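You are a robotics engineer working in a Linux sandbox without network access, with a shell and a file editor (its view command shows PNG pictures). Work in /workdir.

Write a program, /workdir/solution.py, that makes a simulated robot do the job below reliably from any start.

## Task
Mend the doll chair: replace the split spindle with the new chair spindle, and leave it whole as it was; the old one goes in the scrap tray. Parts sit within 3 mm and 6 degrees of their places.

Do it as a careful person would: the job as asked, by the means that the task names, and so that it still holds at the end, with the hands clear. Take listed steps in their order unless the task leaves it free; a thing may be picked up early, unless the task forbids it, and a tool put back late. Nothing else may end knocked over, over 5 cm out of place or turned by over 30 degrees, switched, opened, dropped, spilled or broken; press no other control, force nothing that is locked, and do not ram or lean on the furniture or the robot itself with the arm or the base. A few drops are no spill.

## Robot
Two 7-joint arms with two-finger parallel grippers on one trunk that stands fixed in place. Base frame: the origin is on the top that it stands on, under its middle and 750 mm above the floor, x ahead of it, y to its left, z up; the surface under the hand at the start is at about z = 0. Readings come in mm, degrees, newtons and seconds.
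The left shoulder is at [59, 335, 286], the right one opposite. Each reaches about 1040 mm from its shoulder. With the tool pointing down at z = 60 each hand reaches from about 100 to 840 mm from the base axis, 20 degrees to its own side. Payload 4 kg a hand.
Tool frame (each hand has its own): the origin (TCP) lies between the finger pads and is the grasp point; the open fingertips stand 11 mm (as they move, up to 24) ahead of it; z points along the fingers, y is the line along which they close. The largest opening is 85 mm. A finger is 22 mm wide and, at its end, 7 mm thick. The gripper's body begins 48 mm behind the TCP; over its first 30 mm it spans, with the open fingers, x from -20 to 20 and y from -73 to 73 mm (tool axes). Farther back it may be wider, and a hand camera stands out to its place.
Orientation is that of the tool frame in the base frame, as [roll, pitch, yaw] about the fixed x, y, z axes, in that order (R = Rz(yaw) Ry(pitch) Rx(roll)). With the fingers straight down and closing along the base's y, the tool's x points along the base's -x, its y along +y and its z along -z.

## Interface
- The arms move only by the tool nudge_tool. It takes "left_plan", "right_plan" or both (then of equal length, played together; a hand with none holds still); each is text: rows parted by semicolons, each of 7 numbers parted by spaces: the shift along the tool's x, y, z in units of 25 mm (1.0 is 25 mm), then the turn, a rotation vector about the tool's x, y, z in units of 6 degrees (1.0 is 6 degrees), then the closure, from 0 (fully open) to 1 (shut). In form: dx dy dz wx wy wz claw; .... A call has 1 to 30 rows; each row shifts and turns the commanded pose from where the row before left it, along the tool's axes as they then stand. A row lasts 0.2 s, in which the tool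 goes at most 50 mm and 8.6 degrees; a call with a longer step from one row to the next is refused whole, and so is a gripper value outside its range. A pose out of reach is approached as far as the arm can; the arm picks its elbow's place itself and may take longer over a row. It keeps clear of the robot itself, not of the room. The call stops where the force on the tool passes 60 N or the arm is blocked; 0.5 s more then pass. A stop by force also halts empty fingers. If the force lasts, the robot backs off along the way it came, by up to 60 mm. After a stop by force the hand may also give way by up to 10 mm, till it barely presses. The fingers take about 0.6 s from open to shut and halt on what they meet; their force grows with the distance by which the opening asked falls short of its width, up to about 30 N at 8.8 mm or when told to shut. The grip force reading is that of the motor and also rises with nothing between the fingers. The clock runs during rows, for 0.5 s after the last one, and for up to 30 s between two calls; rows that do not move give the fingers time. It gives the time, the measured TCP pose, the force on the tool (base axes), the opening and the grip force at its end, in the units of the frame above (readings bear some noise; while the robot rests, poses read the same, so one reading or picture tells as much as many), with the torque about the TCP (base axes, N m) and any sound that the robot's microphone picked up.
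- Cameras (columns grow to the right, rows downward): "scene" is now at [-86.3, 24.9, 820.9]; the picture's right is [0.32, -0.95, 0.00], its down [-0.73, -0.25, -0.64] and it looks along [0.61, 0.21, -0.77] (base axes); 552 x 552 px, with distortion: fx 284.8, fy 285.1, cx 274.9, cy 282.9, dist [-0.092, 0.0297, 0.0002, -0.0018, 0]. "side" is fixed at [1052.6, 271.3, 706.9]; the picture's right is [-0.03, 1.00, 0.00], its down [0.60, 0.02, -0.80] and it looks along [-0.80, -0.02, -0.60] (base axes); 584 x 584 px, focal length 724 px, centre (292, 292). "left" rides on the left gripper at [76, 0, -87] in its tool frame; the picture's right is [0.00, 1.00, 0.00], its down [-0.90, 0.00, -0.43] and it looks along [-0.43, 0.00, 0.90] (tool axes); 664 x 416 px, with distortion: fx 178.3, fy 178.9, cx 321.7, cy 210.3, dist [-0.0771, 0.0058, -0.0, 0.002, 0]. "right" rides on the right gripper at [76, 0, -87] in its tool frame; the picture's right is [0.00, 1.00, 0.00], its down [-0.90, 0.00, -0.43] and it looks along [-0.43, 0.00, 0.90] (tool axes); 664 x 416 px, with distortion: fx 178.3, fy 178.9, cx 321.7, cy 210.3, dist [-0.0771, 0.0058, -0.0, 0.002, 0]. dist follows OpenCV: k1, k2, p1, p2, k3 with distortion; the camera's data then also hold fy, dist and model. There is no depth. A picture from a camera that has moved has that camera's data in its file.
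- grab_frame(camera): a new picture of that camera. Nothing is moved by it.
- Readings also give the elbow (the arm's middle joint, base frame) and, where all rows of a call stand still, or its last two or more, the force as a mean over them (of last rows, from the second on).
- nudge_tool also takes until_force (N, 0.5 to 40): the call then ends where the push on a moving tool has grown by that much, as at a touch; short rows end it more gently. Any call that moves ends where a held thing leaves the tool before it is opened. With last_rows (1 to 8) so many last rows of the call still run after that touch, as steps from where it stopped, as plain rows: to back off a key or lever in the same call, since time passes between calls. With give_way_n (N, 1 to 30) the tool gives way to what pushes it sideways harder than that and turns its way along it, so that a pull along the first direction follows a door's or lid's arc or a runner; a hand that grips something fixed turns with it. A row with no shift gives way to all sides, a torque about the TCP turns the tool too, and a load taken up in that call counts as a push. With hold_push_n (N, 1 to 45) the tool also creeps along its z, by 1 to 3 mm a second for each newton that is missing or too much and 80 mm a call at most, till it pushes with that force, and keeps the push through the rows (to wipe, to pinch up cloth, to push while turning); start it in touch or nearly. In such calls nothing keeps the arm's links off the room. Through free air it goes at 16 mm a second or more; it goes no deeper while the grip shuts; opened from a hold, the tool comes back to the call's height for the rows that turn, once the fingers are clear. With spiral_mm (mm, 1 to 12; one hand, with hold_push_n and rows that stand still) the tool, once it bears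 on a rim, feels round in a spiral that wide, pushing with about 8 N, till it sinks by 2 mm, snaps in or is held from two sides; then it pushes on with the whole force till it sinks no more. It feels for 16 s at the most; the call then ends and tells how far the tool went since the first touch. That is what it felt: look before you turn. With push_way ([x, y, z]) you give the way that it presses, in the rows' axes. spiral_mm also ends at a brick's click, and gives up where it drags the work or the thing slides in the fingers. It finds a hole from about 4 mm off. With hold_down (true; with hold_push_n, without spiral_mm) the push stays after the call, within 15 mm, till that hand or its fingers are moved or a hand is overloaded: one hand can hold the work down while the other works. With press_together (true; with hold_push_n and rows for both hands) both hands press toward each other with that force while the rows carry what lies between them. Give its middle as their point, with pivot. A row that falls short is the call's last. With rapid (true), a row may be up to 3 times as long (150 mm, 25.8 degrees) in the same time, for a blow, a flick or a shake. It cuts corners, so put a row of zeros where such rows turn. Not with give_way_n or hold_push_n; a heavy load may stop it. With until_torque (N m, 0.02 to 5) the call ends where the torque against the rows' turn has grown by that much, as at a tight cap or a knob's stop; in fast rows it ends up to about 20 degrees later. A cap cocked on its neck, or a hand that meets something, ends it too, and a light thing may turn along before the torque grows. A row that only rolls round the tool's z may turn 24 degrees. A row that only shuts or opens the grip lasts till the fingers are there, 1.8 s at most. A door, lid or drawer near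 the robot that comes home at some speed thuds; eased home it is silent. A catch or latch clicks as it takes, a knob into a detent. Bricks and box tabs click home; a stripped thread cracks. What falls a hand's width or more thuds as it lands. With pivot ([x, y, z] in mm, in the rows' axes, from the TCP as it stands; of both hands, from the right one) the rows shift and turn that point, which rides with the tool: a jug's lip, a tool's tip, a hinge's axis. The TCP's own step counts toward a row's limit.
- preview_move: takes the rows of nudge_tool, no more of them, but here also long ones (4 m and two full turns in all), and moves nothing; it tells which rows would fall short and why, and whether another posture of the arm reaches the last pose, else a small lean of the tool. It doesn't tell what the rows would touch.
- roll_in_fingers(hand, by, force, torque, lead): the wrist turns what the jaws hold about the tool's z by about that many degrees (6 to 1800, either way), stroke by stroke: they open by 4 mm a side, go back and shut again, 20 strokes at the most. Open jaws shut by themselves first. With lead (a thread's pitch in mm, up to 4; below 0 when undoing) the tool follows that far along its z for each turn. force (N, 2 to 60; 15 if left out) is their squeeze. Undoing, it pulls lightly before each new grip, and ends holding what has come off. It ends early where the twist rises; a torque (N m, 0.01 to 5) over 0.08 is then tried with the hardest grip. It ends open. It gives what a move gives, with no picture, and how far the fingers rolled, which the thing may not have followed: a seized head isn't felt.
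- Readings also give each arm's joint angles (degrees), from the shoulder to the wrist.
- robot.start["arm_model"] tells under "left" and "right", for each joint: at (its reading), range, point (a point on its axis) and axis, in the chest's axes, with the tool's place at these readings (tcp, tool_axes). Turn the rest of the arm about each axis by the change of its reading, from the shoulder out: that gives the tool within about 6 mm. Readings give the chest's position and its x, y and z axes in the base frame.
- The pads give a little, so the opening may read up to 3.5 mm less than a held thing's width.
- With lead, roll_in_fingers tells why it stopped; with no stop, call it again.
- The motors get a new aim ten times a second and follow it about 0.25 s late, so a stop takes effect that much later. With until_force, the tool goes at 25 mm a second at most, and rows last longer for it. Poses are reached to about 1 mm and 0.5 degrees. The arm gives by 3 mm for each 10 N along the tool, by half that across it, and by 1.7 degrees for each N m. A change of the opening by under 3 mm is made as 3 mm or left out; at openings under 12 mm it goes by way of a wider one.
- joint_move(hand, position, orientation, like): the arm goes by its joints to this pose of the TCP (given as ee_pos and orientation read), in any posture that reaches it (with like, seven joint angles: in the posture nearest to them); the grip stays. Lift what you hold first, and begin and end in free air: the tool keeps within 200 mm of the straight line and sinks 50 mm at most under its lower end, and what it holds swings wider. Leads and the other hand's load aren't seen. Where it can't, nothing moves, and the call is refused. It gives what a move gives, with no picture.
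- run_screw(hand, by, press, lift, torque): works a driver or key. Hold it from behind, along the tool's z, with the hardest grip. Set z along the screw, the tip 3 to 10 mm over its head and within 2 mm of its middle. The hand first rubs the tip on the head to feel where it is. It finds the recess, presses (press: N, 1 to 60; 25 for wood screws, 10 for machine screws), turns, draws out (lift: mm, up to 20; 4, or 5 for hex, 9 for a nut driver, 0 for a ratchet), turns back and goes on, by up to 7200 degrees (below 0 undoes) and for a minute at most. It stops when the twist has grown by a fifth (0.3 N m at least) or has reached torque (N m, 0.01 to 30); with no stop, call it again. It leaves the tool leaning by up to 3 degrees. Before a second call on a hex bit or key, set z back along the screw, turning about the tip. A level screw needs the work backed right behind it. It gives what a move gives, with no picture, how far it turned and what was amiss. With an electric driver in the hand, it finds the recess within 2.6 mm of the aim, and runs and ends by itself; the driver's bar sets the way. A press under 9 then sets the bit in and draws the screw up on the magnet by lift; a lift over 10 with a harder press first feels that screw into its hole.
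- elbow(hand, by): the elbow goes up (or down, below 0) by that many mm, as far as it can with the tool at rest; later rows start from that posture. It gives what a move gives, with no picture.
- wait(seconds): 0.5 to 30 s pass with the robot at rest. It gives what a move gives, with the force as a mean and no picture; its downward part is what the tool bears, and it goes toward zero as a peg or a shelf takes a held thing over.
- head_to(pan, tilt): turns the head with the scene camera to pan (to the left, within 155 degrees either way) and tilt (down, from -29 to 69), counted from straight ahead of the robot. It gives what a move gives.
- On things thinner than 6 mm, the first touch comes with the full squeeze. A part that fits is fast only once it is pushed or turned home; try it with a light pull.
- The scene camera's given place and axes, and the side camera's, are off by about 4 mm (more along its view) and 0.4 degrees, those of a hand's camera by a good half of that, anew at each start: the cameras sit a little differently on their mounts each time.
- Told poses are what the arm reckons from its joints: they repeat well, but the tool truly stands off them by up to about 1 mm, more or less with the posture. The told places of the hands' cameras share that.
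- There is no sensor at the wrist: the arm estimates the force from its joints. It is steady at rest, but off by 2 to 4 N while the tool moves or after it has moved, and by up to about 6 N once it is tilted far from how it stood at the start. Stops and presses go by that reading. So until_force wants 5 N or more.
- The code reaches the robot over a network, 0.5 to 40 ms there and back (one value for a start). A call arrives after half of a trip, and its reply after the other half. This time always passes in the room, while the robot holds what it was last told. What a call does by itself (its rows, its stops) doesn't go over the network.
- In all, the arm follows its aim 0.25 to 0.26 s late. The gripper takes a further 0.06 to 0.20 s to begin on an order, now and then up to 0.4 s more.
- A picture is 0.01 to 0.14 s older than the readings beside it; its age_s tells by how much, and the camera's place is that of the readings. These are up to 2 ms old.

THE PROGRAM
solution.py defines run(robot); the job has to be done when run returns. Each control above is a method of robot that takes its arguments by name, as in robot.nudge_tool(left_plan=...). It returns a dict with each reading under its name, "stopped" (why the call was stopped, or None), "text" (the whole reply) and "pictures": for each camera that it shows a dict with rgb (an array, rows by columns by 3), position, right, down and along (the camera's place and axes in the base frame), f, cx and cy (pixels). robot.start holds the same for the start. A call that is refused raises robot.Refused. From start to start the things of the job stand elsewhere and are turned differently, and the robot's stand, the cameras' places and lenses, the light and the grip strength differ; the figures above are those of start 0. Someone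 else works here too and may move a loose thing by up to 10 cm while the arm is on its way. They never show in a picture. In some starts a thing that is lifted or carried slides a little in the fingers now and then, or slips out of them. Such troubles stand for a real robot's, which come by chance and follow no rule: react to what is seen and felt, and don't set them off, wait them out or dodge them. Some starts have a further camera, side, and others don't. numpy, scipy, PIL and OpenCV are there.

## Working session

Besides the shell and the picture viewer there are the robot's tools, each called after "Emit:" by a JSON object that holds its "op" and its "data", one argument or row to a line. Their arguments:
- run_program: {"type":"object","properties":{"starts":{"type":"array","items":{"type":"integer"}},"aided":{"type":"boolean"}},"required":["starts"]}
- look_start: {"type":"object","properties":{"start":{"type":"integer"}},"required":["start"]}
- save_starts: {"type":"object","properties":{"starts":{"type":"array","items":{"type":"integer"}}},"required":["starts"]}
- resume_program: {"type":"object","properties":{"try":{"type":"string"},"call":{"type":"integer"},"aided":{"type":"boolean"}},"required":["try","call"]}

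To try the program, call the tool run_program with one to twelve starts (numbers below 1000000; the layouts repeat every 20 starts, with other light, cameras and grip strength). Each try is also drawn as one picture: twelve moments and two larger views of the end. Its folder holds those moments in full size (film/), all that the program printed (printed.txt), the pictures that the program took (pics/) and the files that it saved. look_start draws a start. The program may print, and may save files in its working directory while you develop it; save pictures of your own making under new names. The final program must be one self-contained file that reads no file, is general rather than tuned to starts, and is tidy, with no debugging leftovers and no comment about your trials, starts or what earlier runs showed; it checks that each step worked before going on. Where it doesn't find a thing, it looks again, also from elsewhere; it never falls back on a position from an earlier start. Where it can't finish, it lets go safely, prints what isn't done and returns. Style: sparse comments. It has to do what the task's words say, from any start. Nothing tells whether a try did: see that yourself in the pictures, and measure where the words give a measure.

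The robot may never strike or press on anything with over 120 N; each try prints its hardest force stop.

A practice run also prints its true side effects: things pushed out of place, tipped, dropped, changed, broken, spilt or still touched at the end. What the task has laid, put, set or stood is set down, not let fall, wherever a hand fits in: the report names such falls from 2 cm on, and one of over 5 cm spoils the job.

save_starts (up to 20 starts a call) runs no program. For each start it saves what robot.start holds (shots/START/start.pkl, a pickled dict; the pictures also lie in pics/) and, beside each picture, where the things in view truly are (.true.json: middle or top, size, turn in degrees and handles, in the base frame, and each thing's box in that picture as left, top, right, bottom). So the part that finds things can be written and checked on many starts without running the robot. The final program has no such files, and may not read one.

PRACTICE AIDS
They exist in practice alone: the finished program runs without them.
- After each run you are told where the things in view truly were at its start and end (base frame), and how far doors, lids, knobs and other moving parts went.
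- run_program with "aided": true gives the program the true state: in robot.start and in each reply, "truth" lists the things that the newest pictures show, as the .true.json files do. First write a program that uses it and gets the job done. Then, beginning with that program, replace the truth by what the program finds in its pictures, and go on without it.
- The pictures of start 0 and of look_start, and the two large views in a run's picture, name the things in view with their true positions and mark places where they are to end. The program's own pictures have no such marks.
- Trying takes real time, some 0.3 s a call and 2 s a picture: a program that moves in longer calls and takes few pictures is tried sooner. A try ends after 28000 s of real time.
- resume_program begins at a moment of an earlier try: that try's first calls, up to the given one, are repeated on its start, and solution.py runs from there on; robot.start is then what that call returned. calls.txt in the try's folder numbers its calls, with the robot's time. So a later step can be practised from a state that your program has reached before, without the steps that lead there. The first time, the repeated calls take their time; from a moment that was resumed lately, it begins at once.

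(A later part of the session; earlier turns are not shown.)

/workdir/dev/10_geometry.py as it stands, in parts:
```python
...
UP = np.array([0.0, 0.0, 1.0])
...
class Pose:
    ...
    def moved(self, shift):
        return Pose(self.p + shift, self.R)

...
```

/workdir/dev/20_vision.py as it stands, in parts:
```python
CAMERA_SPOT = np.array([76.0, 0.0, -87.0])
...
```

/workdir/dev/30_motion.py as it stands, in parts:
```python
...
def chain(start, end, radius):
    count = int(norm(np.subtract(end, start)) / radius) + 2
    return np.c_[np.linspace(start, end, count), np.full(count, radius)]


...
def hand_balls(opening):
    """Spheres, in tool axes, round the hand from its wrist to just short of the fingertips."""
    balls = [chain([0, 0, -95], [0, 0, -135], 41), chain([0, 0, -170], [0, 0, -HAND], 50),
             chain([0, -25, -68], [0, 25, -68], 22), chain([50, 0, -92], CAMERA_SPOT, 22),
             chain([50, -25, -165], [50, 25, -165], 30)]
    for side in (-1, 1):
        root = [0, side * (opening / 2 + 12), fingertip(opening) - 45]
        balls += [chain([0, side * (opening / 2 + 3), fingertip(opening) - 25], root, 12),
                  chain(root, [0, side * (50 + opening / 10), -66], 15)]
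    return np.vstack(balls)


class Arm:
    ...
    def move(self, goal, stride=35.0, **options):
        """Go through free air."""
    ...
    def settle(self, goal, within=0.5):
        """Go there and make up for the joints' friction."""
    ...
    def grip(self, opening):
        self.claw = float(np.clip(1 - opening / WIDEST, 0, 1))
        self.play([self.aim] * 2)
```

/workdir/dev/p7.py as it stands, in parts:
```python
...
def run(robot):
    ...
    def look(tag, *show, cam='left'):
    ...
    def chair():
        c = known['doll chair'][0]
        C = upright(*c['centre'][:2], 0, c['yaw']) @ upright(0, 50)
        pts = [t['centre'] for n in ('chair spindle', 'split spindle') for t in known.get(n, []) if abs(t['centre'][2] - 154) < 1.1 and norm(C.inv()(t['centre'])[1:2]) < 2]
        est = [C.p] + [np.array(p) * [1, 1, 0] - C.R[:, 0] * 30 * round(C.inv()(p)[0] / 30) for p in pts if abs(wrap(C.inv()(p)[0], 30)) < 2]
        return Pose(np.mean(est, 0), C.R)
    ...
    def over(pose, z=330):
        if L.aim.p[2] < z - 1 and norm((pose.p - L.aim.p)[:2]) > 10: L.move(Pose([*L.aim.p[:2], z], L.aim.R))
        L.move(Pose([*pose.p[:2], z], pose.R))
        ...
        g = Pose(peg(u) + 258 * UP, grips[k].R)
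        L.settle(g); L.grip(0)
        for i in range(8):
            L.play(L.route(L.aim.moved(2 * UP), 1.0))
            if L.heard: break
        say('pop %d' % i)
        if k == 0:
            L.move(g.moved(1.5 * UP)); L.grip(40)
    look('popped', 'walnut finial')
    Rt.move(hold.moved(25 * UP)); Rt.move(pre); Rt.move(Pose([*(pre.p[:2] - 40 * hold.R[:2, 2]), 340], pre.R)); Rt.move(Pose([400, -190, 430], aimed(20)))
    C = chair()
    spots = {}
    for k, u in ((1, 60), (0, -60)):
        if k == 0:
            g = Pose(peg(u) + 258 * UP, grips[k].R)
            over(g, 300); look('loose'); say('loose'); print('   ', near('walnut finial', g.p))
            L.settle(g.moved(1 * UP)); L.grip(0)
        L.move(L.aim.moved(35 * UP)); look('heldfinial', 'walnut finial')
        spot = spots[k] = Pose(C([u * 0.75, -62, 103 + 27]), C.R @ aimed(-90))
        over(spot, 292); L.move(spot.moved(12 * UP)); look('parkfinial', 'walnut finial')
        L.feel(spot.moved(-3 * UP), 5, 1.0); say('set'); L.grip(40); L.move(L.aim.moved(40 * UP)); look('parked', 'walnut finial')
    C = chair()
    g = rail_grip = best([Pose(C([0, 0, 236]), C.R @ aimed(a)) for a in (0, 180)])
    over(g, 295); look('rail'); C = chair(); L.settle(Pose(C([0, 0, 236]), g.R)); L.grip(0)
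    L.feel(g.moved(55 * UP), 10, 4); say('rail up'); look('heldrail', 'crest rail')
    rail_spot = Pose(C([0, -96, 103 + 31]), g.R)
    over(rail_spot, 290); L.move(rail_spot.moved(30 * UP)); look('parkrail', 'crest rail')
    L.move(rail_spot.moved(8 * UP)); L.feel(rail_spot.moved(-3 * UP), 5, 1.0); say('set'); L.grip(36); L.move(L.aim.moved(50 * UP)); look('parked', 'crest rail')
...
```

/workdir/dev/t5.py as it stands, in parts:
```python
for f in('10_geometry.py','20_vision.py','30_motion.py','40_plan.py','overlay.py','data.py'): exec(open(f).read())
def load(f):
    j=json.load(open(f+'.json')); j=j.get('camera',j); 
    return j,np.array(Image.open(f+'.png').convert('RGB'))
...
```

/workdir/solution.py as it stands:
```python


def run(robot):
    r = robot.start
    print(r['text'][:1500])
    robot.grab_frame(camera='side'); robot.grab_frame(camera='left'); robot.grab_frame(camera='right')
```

View /workdir/pics/a.png

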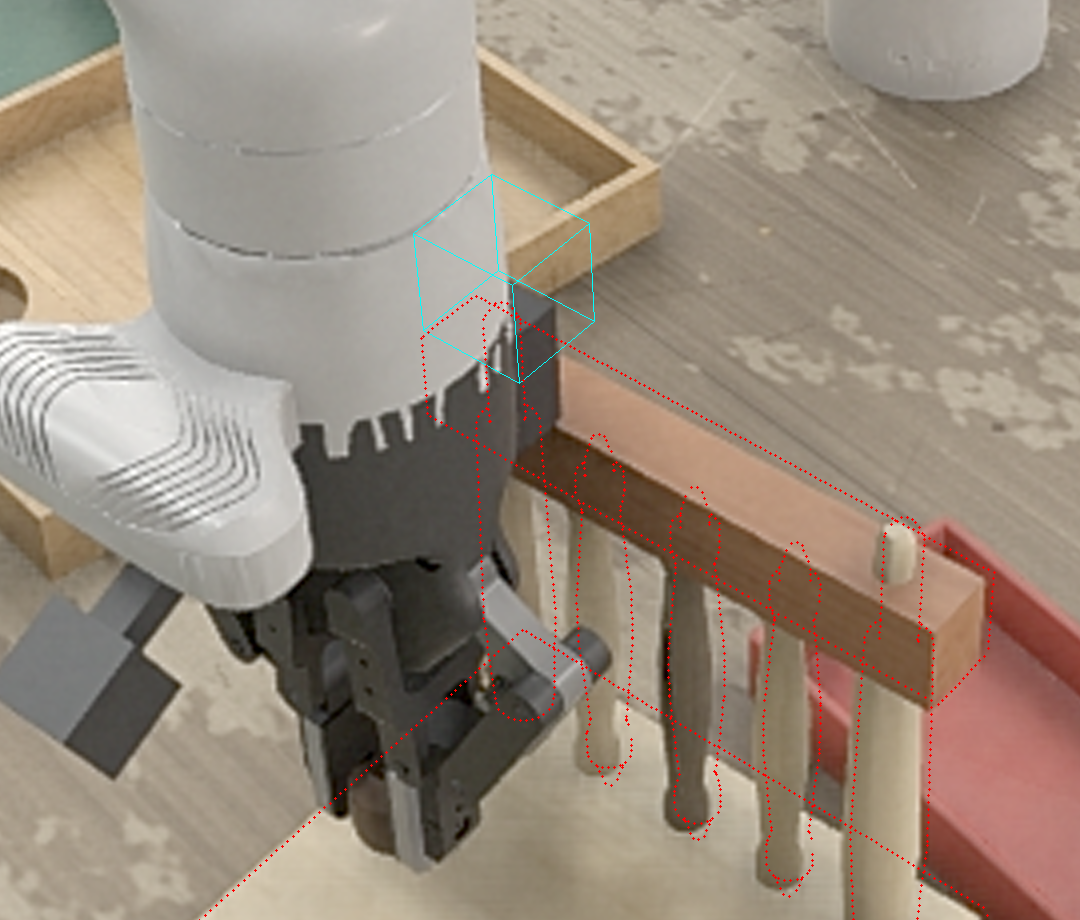

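View /workdir/pics/b.png

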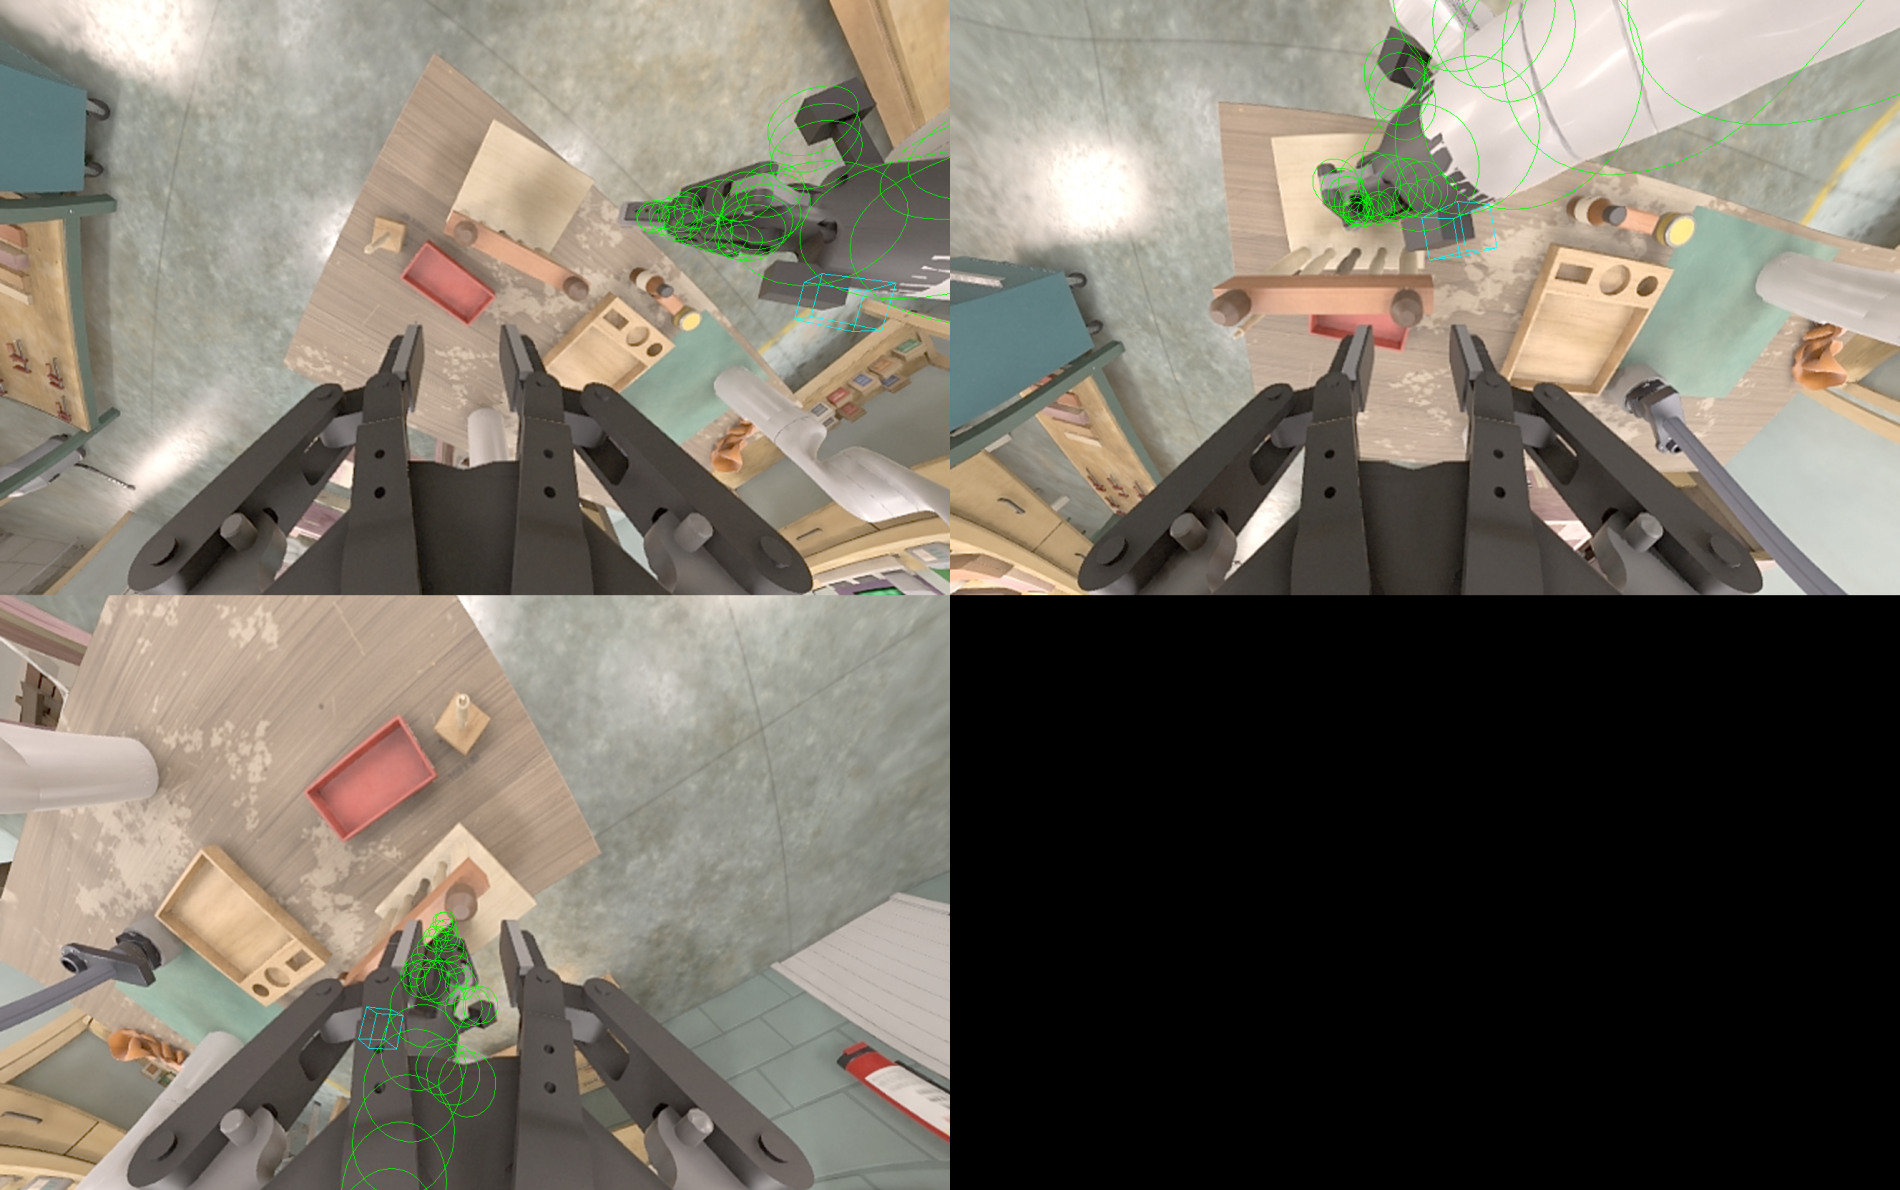

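```bash
cd /workdir/dev; python3 - <<'E'
s=open('30_motion.py').read()
s=s.replace("""chain([50, 0, -92], CAMERA_SPOT, 22),
             chain([50, -25, -165], [50, 25, -165], 30)]""","""chain([45, 0, -112], [82, 0, -98], 23),
             chain([50, -25, -160], [50, 25, -160], 30), chain([-41, 0, -92], [-41, 0, -112], 16)]""")
s=s.replace("[0, side * (50 + opening / 10), -66], 15)","[0, side * (54 + opening / 12), -62], 14)")
open('30_motion.py','w').write(s)
s=open('p7.py').read()
s=s.replace("-62, 103 + 27","-71, 103 + 27").replace("-96","-102")
s=s.replace("over(spot, 292); L.move(spot.moved(12 * UP));","over(spot, 292); L.move(spot.moved(12 * UP), until_force=12);")
open('p7.py','w').write(s)
E
cat 10_geometry.py 20_vision.py 30_motion.py 40_plan.py p7.py > ../solution.py
```

```text
(no output)
```

Emit:
{"op": "run_program", "data": {
  "starts": [0],
  "aided": true
}}

```text
start 0: the program ran to its end; ended at 251 s after 191 calls; force stops 0; side effects: none; picture: runs/015_start0/film.png
truly, at the start (base frame, mm): doll chair middle [594.0, 217.0, 122.0], turned 54.0 degrees; chair spindle middle [536.0, 223.0, 154.0], turned 54.0 degrees; chair spindle middle [571.0, 433.0, 71.0], turned 63.0 degrees; chair spindle middle [572.0, 271.0, 154.0], turned 54.0 degrees; crest rail middle [554.0, 247.0, 218.0], turned 54.0 degrees; walnut finial middle [518.0, 199.0, 243.0], turned 54.0 degrees; walnut finial middle [590.0, 295.0, 243.0], turned 54.0 degrees; split spindle middle [554.0, 247.0, 154.0], turned 54.0 degrees; chair scrap top [459.0, 346.0, 5.0], turned 130.0 degrees; oil bottle middle [407.0, -25.0, 45.0], turned 45.0 degrees; scrap tray middle [459.0, 346.0, 15.0], turned 130.0 degrees; wax brush middle [353.0, -80.0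, 20.0], turned 45.0 degrees; spindle holder middle [571.0, 433.0, 10.0], turned 63.0 degrees; oak gift tray middle [213.0, 53.0, 15.0], turned 45.0 degrees
truly, at the end (base frame, mm): doll chair middle [592.0, 221.0, 122.0], turned 50.0 degrees; chair spindle middle [535.0, 230.0, 154.0], turned 49.0 degrees; chair spindle middle [554.0, 253.0, 154.0], turned 113.0 degrees; chair spindle middle [574.0, 276.0, 154.0], turned 50.0 degrees; crest rail middle [554.0, 253.0, 218.0], turned 50.0 degrees; walnut finial middle [515.0, 208.0, 243.0], turned 48.0 degrees; walnut finial middle [593.0, 299.0, 243.0], turned 53.0 degrees; split spindle middle [460.0, 343.0, 12.0], turned -38.0 degrees; chair scrap top [459.0, 345.0, 5.0], turned 131.0 degrees; spindle holder middle [571.0, 433.0, 10.0], turned 63.0 degrees; scrap tray middle [459.0, 345.0, 15.0], turned 131.0 degrees; oil bottle middle [407.0, -25.0, 45.0], turned 45.0 degrees; wax brush middle [353.0, -80.0, 20.0], turned 45.0 degrees; beeswax tin middle [293.0, -140.0, 15.0], turned 45.0 degrees
] w 40.1 
    {'name': 'walnut finial', 'centre': [515.0, 207.0, 244.0], 'size': [21.0, 21.0, 23.0], 'yaw': 50.0, 'tilt': 0, 'foot_top_z': [233.0, 256.0]}
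    heldfinial walnut finial in tool [-1.   0.2 14.8] tilt 0 yaw 50.0 w 20.7
    parkfinial walnut finial in tool [-0.1  0.6 14.9] tilt 0 yaw 50.0 w 20.7
set t 102.3 [588.8, 174.4, 129.8] F [1.2, 0.7, 2.7] w 20.7 
    parked walnut finial in tool [-1.4  0.9 51.6] tilt 0 yaw 50.0 w 40.1
rail up t 116.5 [553.8, 252.5, 290.8] F [0.3, -0.1, -0.9] w 20.1 
    heldrail crest rail in tool [ 0.4 -0.2 17.8] tilt 0 yaw 50.0 w 20.1
    parkrail crest rail in tool [-0.4 -0.1 18. ] tilt 0 yaw 50.0 w 20.1
set t 123.1 [632.4, 187.0, 133.5] F [0.9, 0.6, 0.3] w 20.1 
    parked crest rail in tool [-0.1  1.1 67.5] tilt 0 yaw 50.0 w 36.4
split grip -90 76
in False
grip t 137.3 [546.4, 259.3, 210.6] F [-0.1, 0.8, 1.4] w 11.9 
up False
    heldsplit split spindle in tool [-36.5  -0.1  44.7] tilt 0 yaw 49.0 w 11.9
lay [-0.61 -0.79  0.07] 54 [424.45396147 301.78308705  32.67454866]
    tray split spindle in tool [-36.6  -1.1  44.1] tilt 86 yaw -39.0 w 11.9
    tray split spindle in tool [-36.4  -0.7  43.7] tilt 86 yaw -39.0 w 11.9
down False
lay t 152.5 [424.8, 302.4, 32.0] F [-1.2, -0.9, 1.0] w 11.9 
new t 167.8 [570.8, 433.2, 126.3] F [1.2, 0.2, 0.2] w 11.9 
    heldnew chair spindle in tool [ 0.8  1.2 55.3] tilt 0 yaw 63.0 w 11.9
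    insert chair spindle in tool [-0.1  0.9 55.7] tilt 1 yaw 113.0 w 11.9
    insert chair spindle in tool [-30.2   0.5  72.2] tilt 0 yaw 49.0 w 11.9
    insert chair spindle in tool [ 0.3  0.9 55.3] tilt 0 yaw 113.0 w 11.9
    insert chair spindle in tool [30.1  0.8 72.4] tilt 0 yaw 49.0 w 11.9
blocked False
in t 181.5 [554.5, 252.9, 209.3] F [1.6, -0.3, 3.4] w 11.9 
    heldrail crest rail in tool [-0.9  0.1 17.6] tilt 0 yaw 50.0 w 20.1
    railover crest rail in tool [ 0.2  0.6 17.4] tilt 0 yaw 50.0 w 20.1
blocked False
rail on t 203.4 [554.1, 253.5, 235.7] F [1.5, -0.2, 3.0] w 20.1 
    railon crest rail in tool [-0.2  0.5 76.1] tilt 0 yaw 50.0 w 40.5
    finialover walnut finial in tool [-0.1  0.3 15.5] tilt 1 yaw 49.0 w 20.7
snap t 223.8 [515.0, 207.7, 257.3] F [-3.8, 0.5, 14.3] w 20.7 heard: snap
    snapped walnut finial in tool [ 0.   0.3 46.7] tilt 0 yaw 48.0 w 40.1
    finialover walnut finial in tool [-0.9  0.2 15.9] tilt 0 yaw 53.0 w 20.7
snap t 246.9 [593.6, 300.6, 258.5] F [-0.6, -1.2, 16.7] w 20.7 heard: snap
    snapped walnut finial in tool [ 0.6  2.  45.7] tilt 0 yaw 53.0 w 40.1
```

```bash
cd /workdir/runs/015_start0; head -14 printed.txt | cut -c1-200; cd ../../dev; python3 - <<'E'
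import pickle
for s in pickle.load(open('../runs/015_start0/shots.pkl','rb'))[:13]:
    print(s['tag'],[(t['centre'],t['yaw']) for t in s['truth'] if t['name']=='doll chair'], s['readings']['right_ee_pos'],s['readings']['right_force'])
E
```

```text
hold (-45, 103, 50, 45, 120, 19, 46, 61)
touch False [ 0.  -0.7 -2.1] [-2.  -0.8  4.5]
press [ 3.9  3.5 -3. ] [-3. -3. 28.] [38.0, 60.5, 18.4, 61.0, -72.3, 60.5, -14.7]
!! MOVED chair [554. 247.   0.] [558. 252.   0.] at finial0 t 41.6
pop 1 t 48.5 [522.9, 203.3, 261.7] F [1.4, 0.6, -0.8] w 20.7 heard: pop
pop 1 t 61.7 [593.1, 300.5, 262.7] F [1.8, 2.3, -0.6] w 20.7 heard: pop
    popped walnut finial in tool [-0.4 -0.2 15.7] tilt 0 yaw 53.0 w 20.7
    heldfinial walnut finial in tool [-0.5  0.1 14.9] tilt 0 yaw 53.0 w 20.7
!! MOVED chair [558. 252.   0.] [554. 253.   0.] at heldfinial t 68.8
    parkfinial walnut finial in tool [ 0.3  0.4 14.9] tilt 0 yaw -82.0 w 20.7
set t 82.9 [642.3, 246.5, 129.9] F [0.2, -0.3, 3.8] w 20.7 
    parked walnut finial in tool [ 0.3 -0.2 52.5] tilt 0 yaw -82.0 w 40.1
loose t 87.3 [514.6, 207.7, 300.8] F [1.5, 1.8, 0.5] w 40.1 
    {'name': 'walnut finial', 'centre': [515.0, 207.0, 244.0], 'size': [21.0, 21.0, 23.0], 'yaw': 50.0, 'tilt': 0, 'foot_top_z': [233.0, 256.0]}
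survey [([594.0, 217.0, 122.0], 54.0)] [399.5, -189.6, 430.3] [-1.0, -0.4, 0.5]
survey [([594.0, 217.0, 122.0], 54.0)] [399.5, -189.6, 430.4] [-1.0, -0.4, 0.6]
calib [([594.0, 217.0, 122.0], 54.0)] [399.5, -189.6, 430.2] [-1.0, -0.4, 0.6]
calib [([594.0, 217.0, 122.0], 54.0)] [399.5, -189.7, 430.3] [-1.0, -0.4, 0.7]
calib [([594.0, 217.0, 122.0], 54.0)] [399.5, -189.7, 430.3] [-1.0, -0.4, 0.6]
pre [([594.0, 217.0, 122.0], 54.0)] [593.8, 133.1, 245.0] [-1.4, 0.6, -0.7]
finial0 [([598.0, 222.0, 121.0], 54.0)] [589.2, 214.2, 125.4] [-3.5, -3.5, 29.0]
finial1 [([598.0, 222.0, 121.0], 54.0)] [589.2, 214.2, 125.4] [-3.4, -3.4, 29.1]
popped [([598.0, 222.0, 121.0], 54.0)] [589.2, 214.3, 125.4] [-3.4, -3.1, 29.0]
heldfinial [([592.0, 221.0, 122.0], 50.0)] [399.3, -190.7, 428.1] [-0.9, 0.6, 0.5]
parkfinial [([592.0, 221.0, 122.0], 50.0)] [399.4, -190.7, 428.1] [-0.8, 0.6, 0.4]
parked [([592.0, 221.0, 122.0], 50.0)] [399.4, -190.7, 428.0] [-0.8, 0.7, 0.4]
loose [([592.0, 221.0, 122.0], 50.0)] [399.4, -190.7, 428.0] [-0.7, 0.6, 0.4]
```

View /workdir/runs/015_start0/film.png

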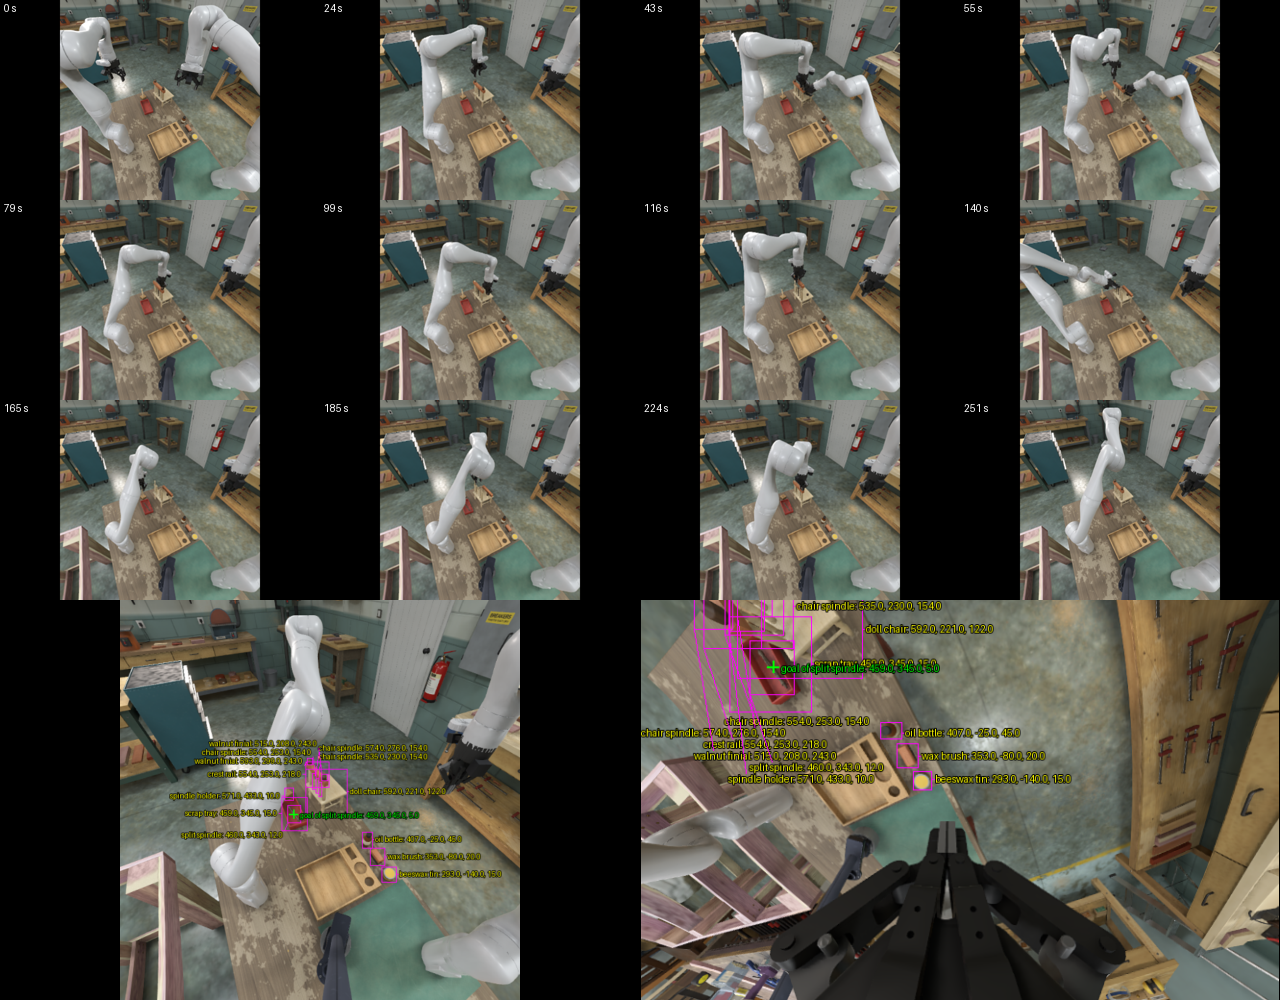

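```bash
cd /workdir/dev; python3 - <<'E'
s=open('p7.py').read()
s=s.replace("import pickle\n","import pickle, builtins\ndef print(*a):\n    builtins.print(*a, file=open('log.txt', 'a'))\n")
s=s.replace("    look('popped', 'walnut finial')\n","    L.move(L.aim.moved(35 * UP)); look('popped', 'walnut finial')\n")
s=s.replace("""            L.settle(g.moved(1 * UP)); L.grip(0)
        L.move(L.aim.moved(35 * UP)); look('heldfinial', 'walnut finial')""","""            L.settle(g.moved(1 * UP)); L.grip(0); L.move(L.aim.moved(35 * UP))
        look('heldfinial', 'walnut finial'); C = chair()""")
open('p7.py','w').write(s)
E
cat 10_geometry.py 20_vision.py 30_motion.py 40_plan.py p7.py > ../solution.py
```

```text
(no output)
```

Emit:
{"op": "run_program", "data": {
  "starts": [1,2,4,7,10,12],
  "aided": true
}}

```text
start 1: the program ran to its end; ended at 254 s after 194 calls; force stops 0; side effects: none; picture: runs/016_start1/film.png
truly, at the start (base frame, mm): doll chair middle [593.0, 205.0, 122.0], turned 59.0 degrees; chair spindle middle [535.0, 205.0, 154.0], turned 59.0 degrees; chair spindle middle [484.0, 507.0, 71.0], turned 24.0 degrees; chair spindle middle [566.0, 257.0, 154.0], turned 59.0 degrees; crest rail middle [550.0, 231.0, 218.0], turned 59.0 degrees; walnut finial middle [519.0, 179.0, 243.0], turned 59.0 degrees; walnut finial middle [581.0, 282.0, 243.0], turned 59.0 degrees; split spindle middle [550.0, 231.0, 154.0], turned 59.0 degrees; chair scrap top [430.0, 316.0, 5.0], turned 143.0 degrees; oil bottle middle [407.0, -25.0, 45.0], turned 45.0 degrees; wax brush middle [353.0, -80.0, 20.0], turned 45.0 degrees; oak gift tray middle [213.0, 53.0, 15.0], turned 45.0 degrees; beeswax tin middle [293.0, -140.0, 15.0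], turned 45.0 degrees
truly, at the end (base frame, mm): doll chair middle [594.0, 206.0, 122.0], turned 59.0 degrees; chair spindle middle [536.0, 206.0, 154.0], turned 59.0 degrees; chair spindle middle [552.0, 232.0, 154.0], turned -83.0 degrees; chair spindle middle [567.0, 257.0, 154.0], turned 59.0 degrees; crest rail middle [552.0, 232.0, 218.0], turned 59.0 degrees; walnut finial middle [521.0, 180.0, 243.0], turned 59.0 degrees; walnut finial middle [583.0, 283.0, 243.0], turned 58.0 degrees; split spindle middle [429.0, 316.0, 12.0], turned -37.0 degrees; chair scrap top [430.0, 316.0, 5.0], turned 143.0 degrees; scrap tray middle [430.0, 316.0, 15.0], turned 143.0 degrees; oil bottle middle [407.0, -25.0, 45.0], turned 45.0 degrees; wax brush middle [353.0, -80.0, 20.0], turned 45.0 degrees; beeswax tin middle [293.0, -140.0, 15.0], turned 45.0 degrees

start 2: the program crashed; ended at 140 s after 90 calls; force stops 0; side effects: none; picture: runs/016_start2/film.png
truly, at the start (base frame, mm): doll chair middle [478.0, 459.0, 122.0], turned 93.0 degrees; chair spindle middle [429.0, 426.0, 154.0], turned 93.0 degrees; chair spindle middle [587.0, 583.0, 71.0], turned 66.0 degrees; chair spindle middle [426.0, 486.0, 154.0], turned 93.0 degrees; crest rail middle [428.0, 456.0, 218.0], turned 93.0 degrees; walnut finial middle [431.0, 396.0, 243.0], turned 93.0 degrees; walnut finial middle [425.0, 516.0, 243.0], turned 93.0 degrees; split spindle middle [428.0, 456.0, 154.0], turned 93.0 degrees; chair scrap top [599.0, 245.0, 5.0], turned 19.0 degrees; oil bottle middle [513.0, 10.0, 45.0], turned 45.0 degrees
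truly, at the end (base frame, mm): doll chair middle [476.0, 458.0, 122.0], turned 90.0 degrees; chair spindle middle [426.0, 427.0, 154.0], turned 90.0 degrees; chair spindle middle [587.0, 583.0, 71.0], turned 66.0 degrees; chair spindle middle [426.0, 487.0, 154.0], turned 90.0 degrees; crest rail middle [528.0, 459.0, 116.0], turned 91.0 degrees; walnut finial middle [498.0, 413.0, 115.0], turned 176.0 degrees; walnut finial middle [496.0, 503.0, 115.0], turned 0.0 degrees; split spindle middle [426.0, 457.0, 154.0], turned 90.0 degrees; chair scrap top [599.0, 245.0, 5.0], turned 19.0 degrees; spindle holder middle [587.0, 583.0, 10.0], turned 66.0 degrees; scrap tray middle [599.0, 245.0, 15.0], turned 19.0 degrees; beeswax tin middle [399.0, -105.0, 15.0], turned 45.0 degrees; wax brush middle [459.0, -45.0, 20.0], turned 45.0 degrees
Traceback (most recent call last):
  File "solution.py", line 539, in run
    over(pre, 310); L.settle(pre); look('split')
    ~~~~^^^^^^^^^^
  File "solution.py", line 479, in over
    L.move(Pose([*pose.p[:2], z], pose.R))
    ~~~~~~^^^^^^^^^^^^^^^^^^^^^^^^^^^^^^^^
  File "solution.py", line 366, in move
    raise Trouble(f"the {self.side} arm stopped: {failure}")
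<run_path>.Trouble: the left arm stopped: a pose was out of reach

start 4: the program crashed; ended at 26 s after 12 calls; force stops 0; side effects: none; picture: runs/016_start4/film.png
truly, at the start (base frame, mm): doll chair middle [675.0, 288.0, 122.0], turned 117.0 degrees; chair spindle middle [644.0, 239.0, 154.0], turned 117.0 degrees; chair spindle middle [561.0, 438.0, 71.0], turned 6.0 degrees; chair spindle middle [617.0, 293.0, 154.0], turned 117.0 degrees; crest rail middle [630.0, 266.0, 218.0], turned 117.0 degrees; walnut finial middle [657.0, 212.0, 243.0], turned 117.0 degrees; walnut finial middle [604.0, 319.0, 243.0], turned 117.0 degrees; split spindle middle [630.0, 266.0, 154.0], turned 117.0 degrees; chair scrap top [457.0, 380.0, 5.0], turned 52.0 degrees; oil bottle middle [513.0, 10.0, 45.0], turned 45.0 degrees; wax brush middle [459.0, -45.0, 20.0], turned 45.0 degrees; oak gift tray middle [319.0, 88.0, 15.0], turned 45.0 degrees; beeswax tin middle [399.0, -105.0, 15.0], turned 45.0 degrees
truly, at the end (base frame, mm): doll chair middle [675.0, 288.0, 122.0], turned 117.0 degrees; chair spindle middle [644.0, 239.0, 154.0], turned 117.0 degrees; chair spindle middle [561.0, 438.0, 71.0], turned 6.0 degrees; chair spindle middle [617.0, 293.0, 154.0], turned 117.0 degrees; crest rail middle [630.0, 266.0, 218.0], turned 117.0 degrees; walnut finial middle [657.0, 212.0, 243.0], turned 117.0 degrees; walnut finial middle [604.0, 319.0, 243.0], turned 117.0 degrees; split spindle middle [630.0, 266.0, 154.0], turned 117.0 degrees; chair scrap top [457.0, 380.0, 5.0], turned 52.0 degrees; spindle holder middle [561.0, 438.0, 10.0], turned 6.0 degrees; beeswax tin middle [399.0, -105.0, 15.0], turned 45.0 degrees; scrap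 tray middle [457.0, 380.0, 15.0], turned 52.0 degrees; wax brush middle [459.0, -45.0, 20.0], turned 45.0 degrees
Traceback (most recent call last):
  File "solution.py", line 494, in run
    L.move(Pose(C([0, 0, 380]) + 60 * flat(bearing(hold.R[:, 2])), aimed(h0)))
    ~~~~~~^^^^^^^^^^^^^^^^^^^^^^^^^^^^^^^^^^^^^^^^^^^^^^^^^^^^^^^^^^^^^^^^^^^^
  File "solution.py", line 366, in move
    raise Trouble(f"the {self.side} arm stopped: {failure}")
<run_path>.Trouble: the left arm stopped: a pose was out of reach

start 7: the program crashed; ended at 278 s after 198 calls; force stops 0; side effects: none; picture: runs/016_start7/film.png
truly, at the start (base frame, mm): doll chair middle [657.0, 390.0, 122.0], turned 43.0 degrees; chair spindle middle [601.0, 405.0, 154.0], turned 43.0 degrees; chair spindle middle [518.0, 568.0, 71.0], turned 80.0 degrees; chair spindle middle [645.0, 447.0, 154.0], turned 43.0 degrees; crest rail middle [623.0, 426.0, 218.0], turned 43.0 degrees; walnut finial middle [579.0, 385.0, 243.0], turned 43.0 degrees; walnut finial middle [667.0, 467.0, 243.0], turned 43.0 degrees; split spindle middle [623.0, 426.0, 154.0], turned 43.0 degrees; chair scrap top [496.0, 283.0, 5.0], turned 15.0 degrees
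truly, at the end (base frame, mm): doll chair middle [659.0, 393.0, 122.0], turned 44.0 degrees; chair spindle middle [603.0, 409.0, 154.0], turned 44.0 degrees; chair spindle middle [624.0, 429.0, 154.0], turned 124.0 degrees; chair spindle middle [646.0, 450.0, 154.0], turned 44.0 degrees; crest rail middle [624.0, 429.0, 218.0], turned 44.0 degrees; walnut finial middle [581.0, 388.0, 243.0], turned 47.0 degrees; walnut finial middle [668.0, 471.0, 243.0], turned 43.0 degrees; split spindle middle [494.0, 281.0, 12.0], turned 1.0 degrees; chair scrap top [494.0, 282.0, 5.0], turned 14.0 degrees; spindle holder middle [517.0, 568.0, 10.0], turned 80.0 degrees; beeswax tin middle [434.0, -69.0, 15.0], turned 45.0 degrees; scrap tray middle [494.0, 282.0, 15.0], turned 14.0 degrees
Traceback (most recent call last):
  File "solution.py", line 581, in run
    L.move(L.aim.moved(100 * UP)); look('end')
    ~~~~~~^^^^^^^^^^^^^^^^^^^^^^^
  File "solution.py", line 366, in move
    raise Trouble(f"the {self.side} arm stopped: {failure}")
<run_path>.Trouble: the left arm stopped: a pose was out of reach

start 10: the program ran to its end; ended at 258 s after 199 calls; force stops 0; side effects: none; picture: runs/016_start10/film.png
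truly, at the start (base frame, mm): doll chair middle [576.0, 427.0, 122.0], turned 72.0 degrees; chair spindle middle [519.0, 414.0, 154.0], turned 72.0 degrees; chair spindle middle [512.0, 576.0, 71.0], turned 44.0 degrees; chair spindle middle [537.0, 471.0, 154.0], turned 72.0 degrees; crest rail middle [528.0, 442.0, 218.0], turned 72.0 degrees; walnut finial middle [510.0, 385.0, 243.0], turned 72.0 degrees; walnut finial middle [547.0, 500.0, 243.0], turned 72.0 degrees; split spindle middle [528.0, 442.0, 154.0], turned 72.0 degrees; chair scrap top [392.0, 326.0, 5.0], turned 45.0 degrees; scrap tray middle [392.0, 326.0, 15.0], turned 45.0 degrees; oak gift tray middle [354.0, 124.0, 15.0], turned 45.0 degrees; spindle holder middle [512.0, 576.0, 10.0], turned 44.0 degrees; oil bottle middle [549.0, 45.0, 45.0], turned 45.0 degrees
truly, at the end (base frame, mm): doll chair middle [573.0, 429.0, 122.0], turned 70.0 degrees; chair spindle middle [516.0, 418.0, 154.0], turned 69.0 degrees; chair spindle middle [526.0, 446.0, 154.0], turned 54.0 degrees; chair spindle middle [537.0, 474.0, 154.0], turned 70.0 degrees; crest rail middle [527.0, 446.0, 218.0], turned 70.0 degrees; walnut finial middle [506.0, 390.0, 243.0], turned 70.0 degrees; walnut finial middle [547.0, 502.0, 243.0], turned 95.0 degrees; split spindle middle [393.0, 324.0, 12.0], turned 33.0 degrees; chair scrap top [391.0, 324.0, 5.0], turned 45.0 degrees; spindle holder middle [513.0, 576.0, 10.0], turned 44.0 degrees; beeswax tin middle [434.0, -69.0, 15.0], turned 45.0 degrees

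start 12: the program crashed; ended at 150 s after 99 calls; force stops 0; side effects: chair split is still touched; picture: runs/016_start12/film.png
truly, at the start (base frame, mm): doll chair middle [280.0, 545.0, 122.0], turned 65.0 degrees; chair spindle middle [222.0, 539.0, 154.0], turned 65.0 degrees; chair spindle middle [25.0, 547.0, 71.0], turned 72.0 degrees; chair spindle middle [248.0, 593.0, 154.0], turned 65.0 degrees; crest rail middle [235.0, 566.0, 218.0], turned 65.0 degrees; walnut finial middle [209.0, 512.0, 243.0], turned 65.0 degrees; walnut finial middle [260.0, 620.0, 243.0], turned 65.0 degrees; split spindle middle [235.0, 566.0, 154.0], turned 65.0 degrees; chair scrap top [335.0, 338.0, 5.0], turned 84.0 degrees; oil bottle middle [406.0, 170.0, 45.0], turned 90.0 degrees; wax brush middle [406.0, 93.0, 20.0], turned 90.0 degrees; beeswax tin middle [406.0, 8.0, 15.0], turned 90.0 degrees
truly, at the end (base frame, mm): doll chair middle [280.0, 541.0, 122.0], turned 65.0 degrees; chair spindle middle [223.0, 535.0, 154.0], turned 64.0 degrees; chair spindle middle [25.0, 547.0, 71.0], turned 72.0 degrees; chair spindle middle [248.0, 589.0, 154.0], turned 65.0 degrees; crest rail middle [329.0, 519.0, 116.0], turned 65.0 degrees; walnut finial middle [281.0, 490.0, 115.0], turned -69.0 degrees; walnut finial middle [319.0, 573.0, 115.0], turned -70.0 degrees; split spindle middle [332.0, 344.0, 364.0], turned 70.0 degrees; chair scrap top [335.0, 338.0, 5.0], turned 84.0 degrees; scrap tray middle [335.0, 338.0, 15.0], turned 84.0 degrees; oil bottle middle [406.0, 170.0, 45.0], turned 90.0 degrees; wax brush middle [406.0, 93.0, 20.0], turned 90.0 degrees
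Traceback (most recent call last):
  File "solution.py", line 552, in run
    over(g, 380); L.move(g.moved(130 * UP)); look('tray', 'split spindle')
    ~~~~^^^^^^^^
  File "solution.py", line 479, in over
    L.move(Pose([*pose.p[:2], z], pose.R))
    ~~~~~~^^^^^^^^^^^^^^^^^^^^^^^^^^^^^^^^
  File "solution.py", line 366, in move
    raise Trouble(f"the {self.side} arm stopped: {failure}")
<run_path>.Trouble: the left arm stopped: a pose was out of reach
```

```bash
cd /workdir/runs; for d in $(ls | tail -6); do echo "== $d"; grep -v "in tool" $d/log.txt | cut -c1-150 | grep -v "^set\|^loose\|{'name\|False$"; done
```

```text
== 016_start1
hold (-45, 103, 60, 45, 120, 19, 48, 50)
touch True [ 0.1  0.3 -1.8] [-0.6  2.4 -1.9]
press [ 0.3  0.1 -2.4] [-10.1  -7.1  29.9] [34.4, 64.0, 17.2, 51.9, -66.6, 70.5, -13.8]
pop 1 t 47.3 [519.5, 179.8, 261.8] F [-0.1, -0.4, 0.5] w 20.7 heard: pop
pop 1 t 60.5 [581.8, 282.4, 262.7] F [0.0, -0.8, 0.4] w 20.7 heard: pop
rail up t 115.3 [550.6, 231.7, 290.8] F [-0.8, 0.2, 0.0] w 19.9 
split grip -90 52
grip t 136.1 [542.7, 236.8, 210.0] F [-0.1, 2.2, 0.4] w 12.1 
lay [-0.6  -0.8   0.07] 54 [396.23091453 271.18691     32.67454866]
lay t 151.2 [397.0, 271.6, 32.9] F [-3.3, -0.8, -0.4] w 12.1 
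new t 168.6 [484.7, 506.3, 126.6] F [-1.2, 1.2, 0.7] w 12.1 
in t 183.6 [551.2, 231.4, 209.5] F [-1.3, -0.4, 3.5] w 12.1 
rail on t 203.7 [551.5, 231.6, 235.3] F [-2.3, -0.4, 5.4] w 19.9 
snap t 226.3 [521.2, 179.6, 255.2] F [-0.6, 0.9, 10.7] w 20.7 heard: snap
snap t 249.4 [582.4, 283.3, 255.9] F [-4.3, 1.2, 12.5] w 20.7 heard: snap
== 016_start10
hold (-58, 103, 20, 55, 60, 7, 45, 44)
touch False [ 0.3  0.7 -2. ] [1.4 0.2 9.6]
press [ 1.9  2.  -2.7] [-6.3 -8.9 29.5] [46.8, 69.5, 0.6, 46.9, -68.3, 26.2, 22.8]
pop 1 t 48.4 [510.4, 386.2, 261.7] F [-0.1, 1.3, 0.9] w 20.8 heard: pop
pop 1 t 61.9 [547.5, 501.6, 261.9] F [0.7, 0.1, 1.5] w 20.8 heard: pop
!! MOVED chair [530. 444.   0.] [527. 443.   0.] at heldfinial t 69.9
rail up t 119.2 [526.8, 443.7, 291.5] F [0.6, -0.3, -1.5] w 20.1 
split grip -90 74
grip t 141.5 [517.2, 446.4, 210.2] F [-1.6, 3.8, 3.7] w 11.9 
lay [ 0.54 -0.84  0.07] 48 [422.56082254 278.94046011  32.67454866]
lay t 157.0 [422.2, 279.8, 33.3] F [2.5, -0.6, 1.6] w 11.9 
new t 173.3 [512.0, 576.4, 127.2] F [2.5, -1.0, 0.9] w 11.9 
in t 188.0 [526.0, 444.2, 210.2] F [0.9, 0.2, 4.7] w 11.9 
rail on t 210.5 [526.4, 444.0, 235.9] F [2.4, 0.4, 6.3] w 20.1 
snap t 230.8 [506.1, 388.2, 258.8] F [-1.2, -1.3, 16.7] w 20.8 heard: snap
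snap t 254.3 [547.1, 502.2, 270.1] F [0.5, 0.3, 0.5] w 19.1 
== 016_start12
hold (-45, 103, 10, 45, 90, 14, 41, 41)
touch False [ 0.2  0.5 -2.2] [-0.2 -1.8  2.6]
press [ 0.7  3.5 -2.5] [ -4.1 -16.5  28.3] [75.7, 65.9, 9.1, 47.5, -40.4, 24.9, -48.5]
!! MOVED chair [235. 566.   0.] [236. 570.   0.] at finial0 t 42.2
pop 0 t 47.6 [210.4, 515.2, 260.6] F [1.1, 0.6, -0.5] w 20.8 heard: pop
pop 0 t 56.3 [261.1, 624.7, 260.7] F [0.1, 1.0, -1.7] w 20.8 heard: pop
!! MOVED chair [236. 570.   0.] [234. 562.   0.] at heldfinial t 66.1
rail up t 120.9 [234.9, 560.9, 290.8] F [0.1, 0.2, -2.8] w 20.0 
split grip -90 19
grip t 141.6 [225.6, 565.9, 210.0] F [1.0, 2.6, 0.3] w 12.0 
lay [ 0.95 -0.31  0.07] 45 [388.36574786 320.66041742  32.67454866]
== 016_start2
hold (-58, 103, 30, 55, 60, 7, 40, 38)
touch False [ 1.5  0.4 -2.4] [ 0.  -3.6  8.2]
press [ 2.6  1.7 -3. ] [ -6.1 -13.3  29. ] [49.2, 70.8, -0.7, 44.0, -66.4, 37.7, 28.6]
pop 0 t 50.3 [431.8, 396.4, 260.3] F [0.0, 0.8, 0.8] w 20.7 heard: pop
pop 0 t 64.6 [425.4, 518.5, 261.3] F [-0.1, 0.5, -0.4] w 20.7 heard: pop
!! MOVED chair [429. 458.   0.] [426. 457.   0.] at heldfinial t 73.0
rail up t 126.6 [426.0, 456.4, 291.1] F [-0.3, 0.5, -1.0] w 19.9 
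split grip 90 -18
== 016_start4
hold (0, 231, -20, 65, 90, 22, 27, 51)
== 016_start7
hold (-58, 103, 20, 55, 0, 21, 45, 32)
touch True [ 0.2  0.4 -0.6] [0.8 1.6 0.8]
press [ 2.8  3.1 -1.1] [-0.7 -1.4  2.7] [40.4, 72.0, -4.5, 41.6, -57.4, 25.1, 75.1]
!! MOVED chair [623. 426.   0.] [625. 428.   0.] at finial0 t 46.2
pop 1 t 53.5 [581.3, 387.3, 261.9] F [0.6, -0.9, -0.7] w 20.8 heard: pop
pop 1 t 65.0 [667.9, 469.1, 261.7] F [0.2, -0.3, 1.5] w 20.8 heard: pop
rail up t 132.8 [623.7, 428.6, 291.3] F [-0.1, 0.5, -1.5] w 20.0 
split grip -90 57
grip t 153.1 [617.3, 435.3, 210.9] F [-0.7, -1.3, 0.9] w 12.0 
lay [ 0.05 -1.    0.07] 50 [498.93667873 226.96483169  32.67454866]
lay t 167.1 [498.3, 226.5, 32.1] F [0.8, 0.7, -0.1] w 12.0 
new t 184.5 [517.8, 568.0, 127.4] F [1.2, 0.2, 1.6] w 12.0 
in t 199.7 [623.8, 428.8, 210.3] F [1.0, 0.2, 5.5] w 12.0 
rail on t 220.7 [624.2, 428.9, 236.2] F [-2.5, -0.7, 5.2] w 20.0 
snap t 247.9 [581.7, 387.9, 258.1] F [-4.4, 0.1, 15.7] w 20.8 heard: snap
snap t 273.4 [667.9, 471.1, 259.0] F [0.2, 0.3, 12.9] w 20.8 heard: snap
```

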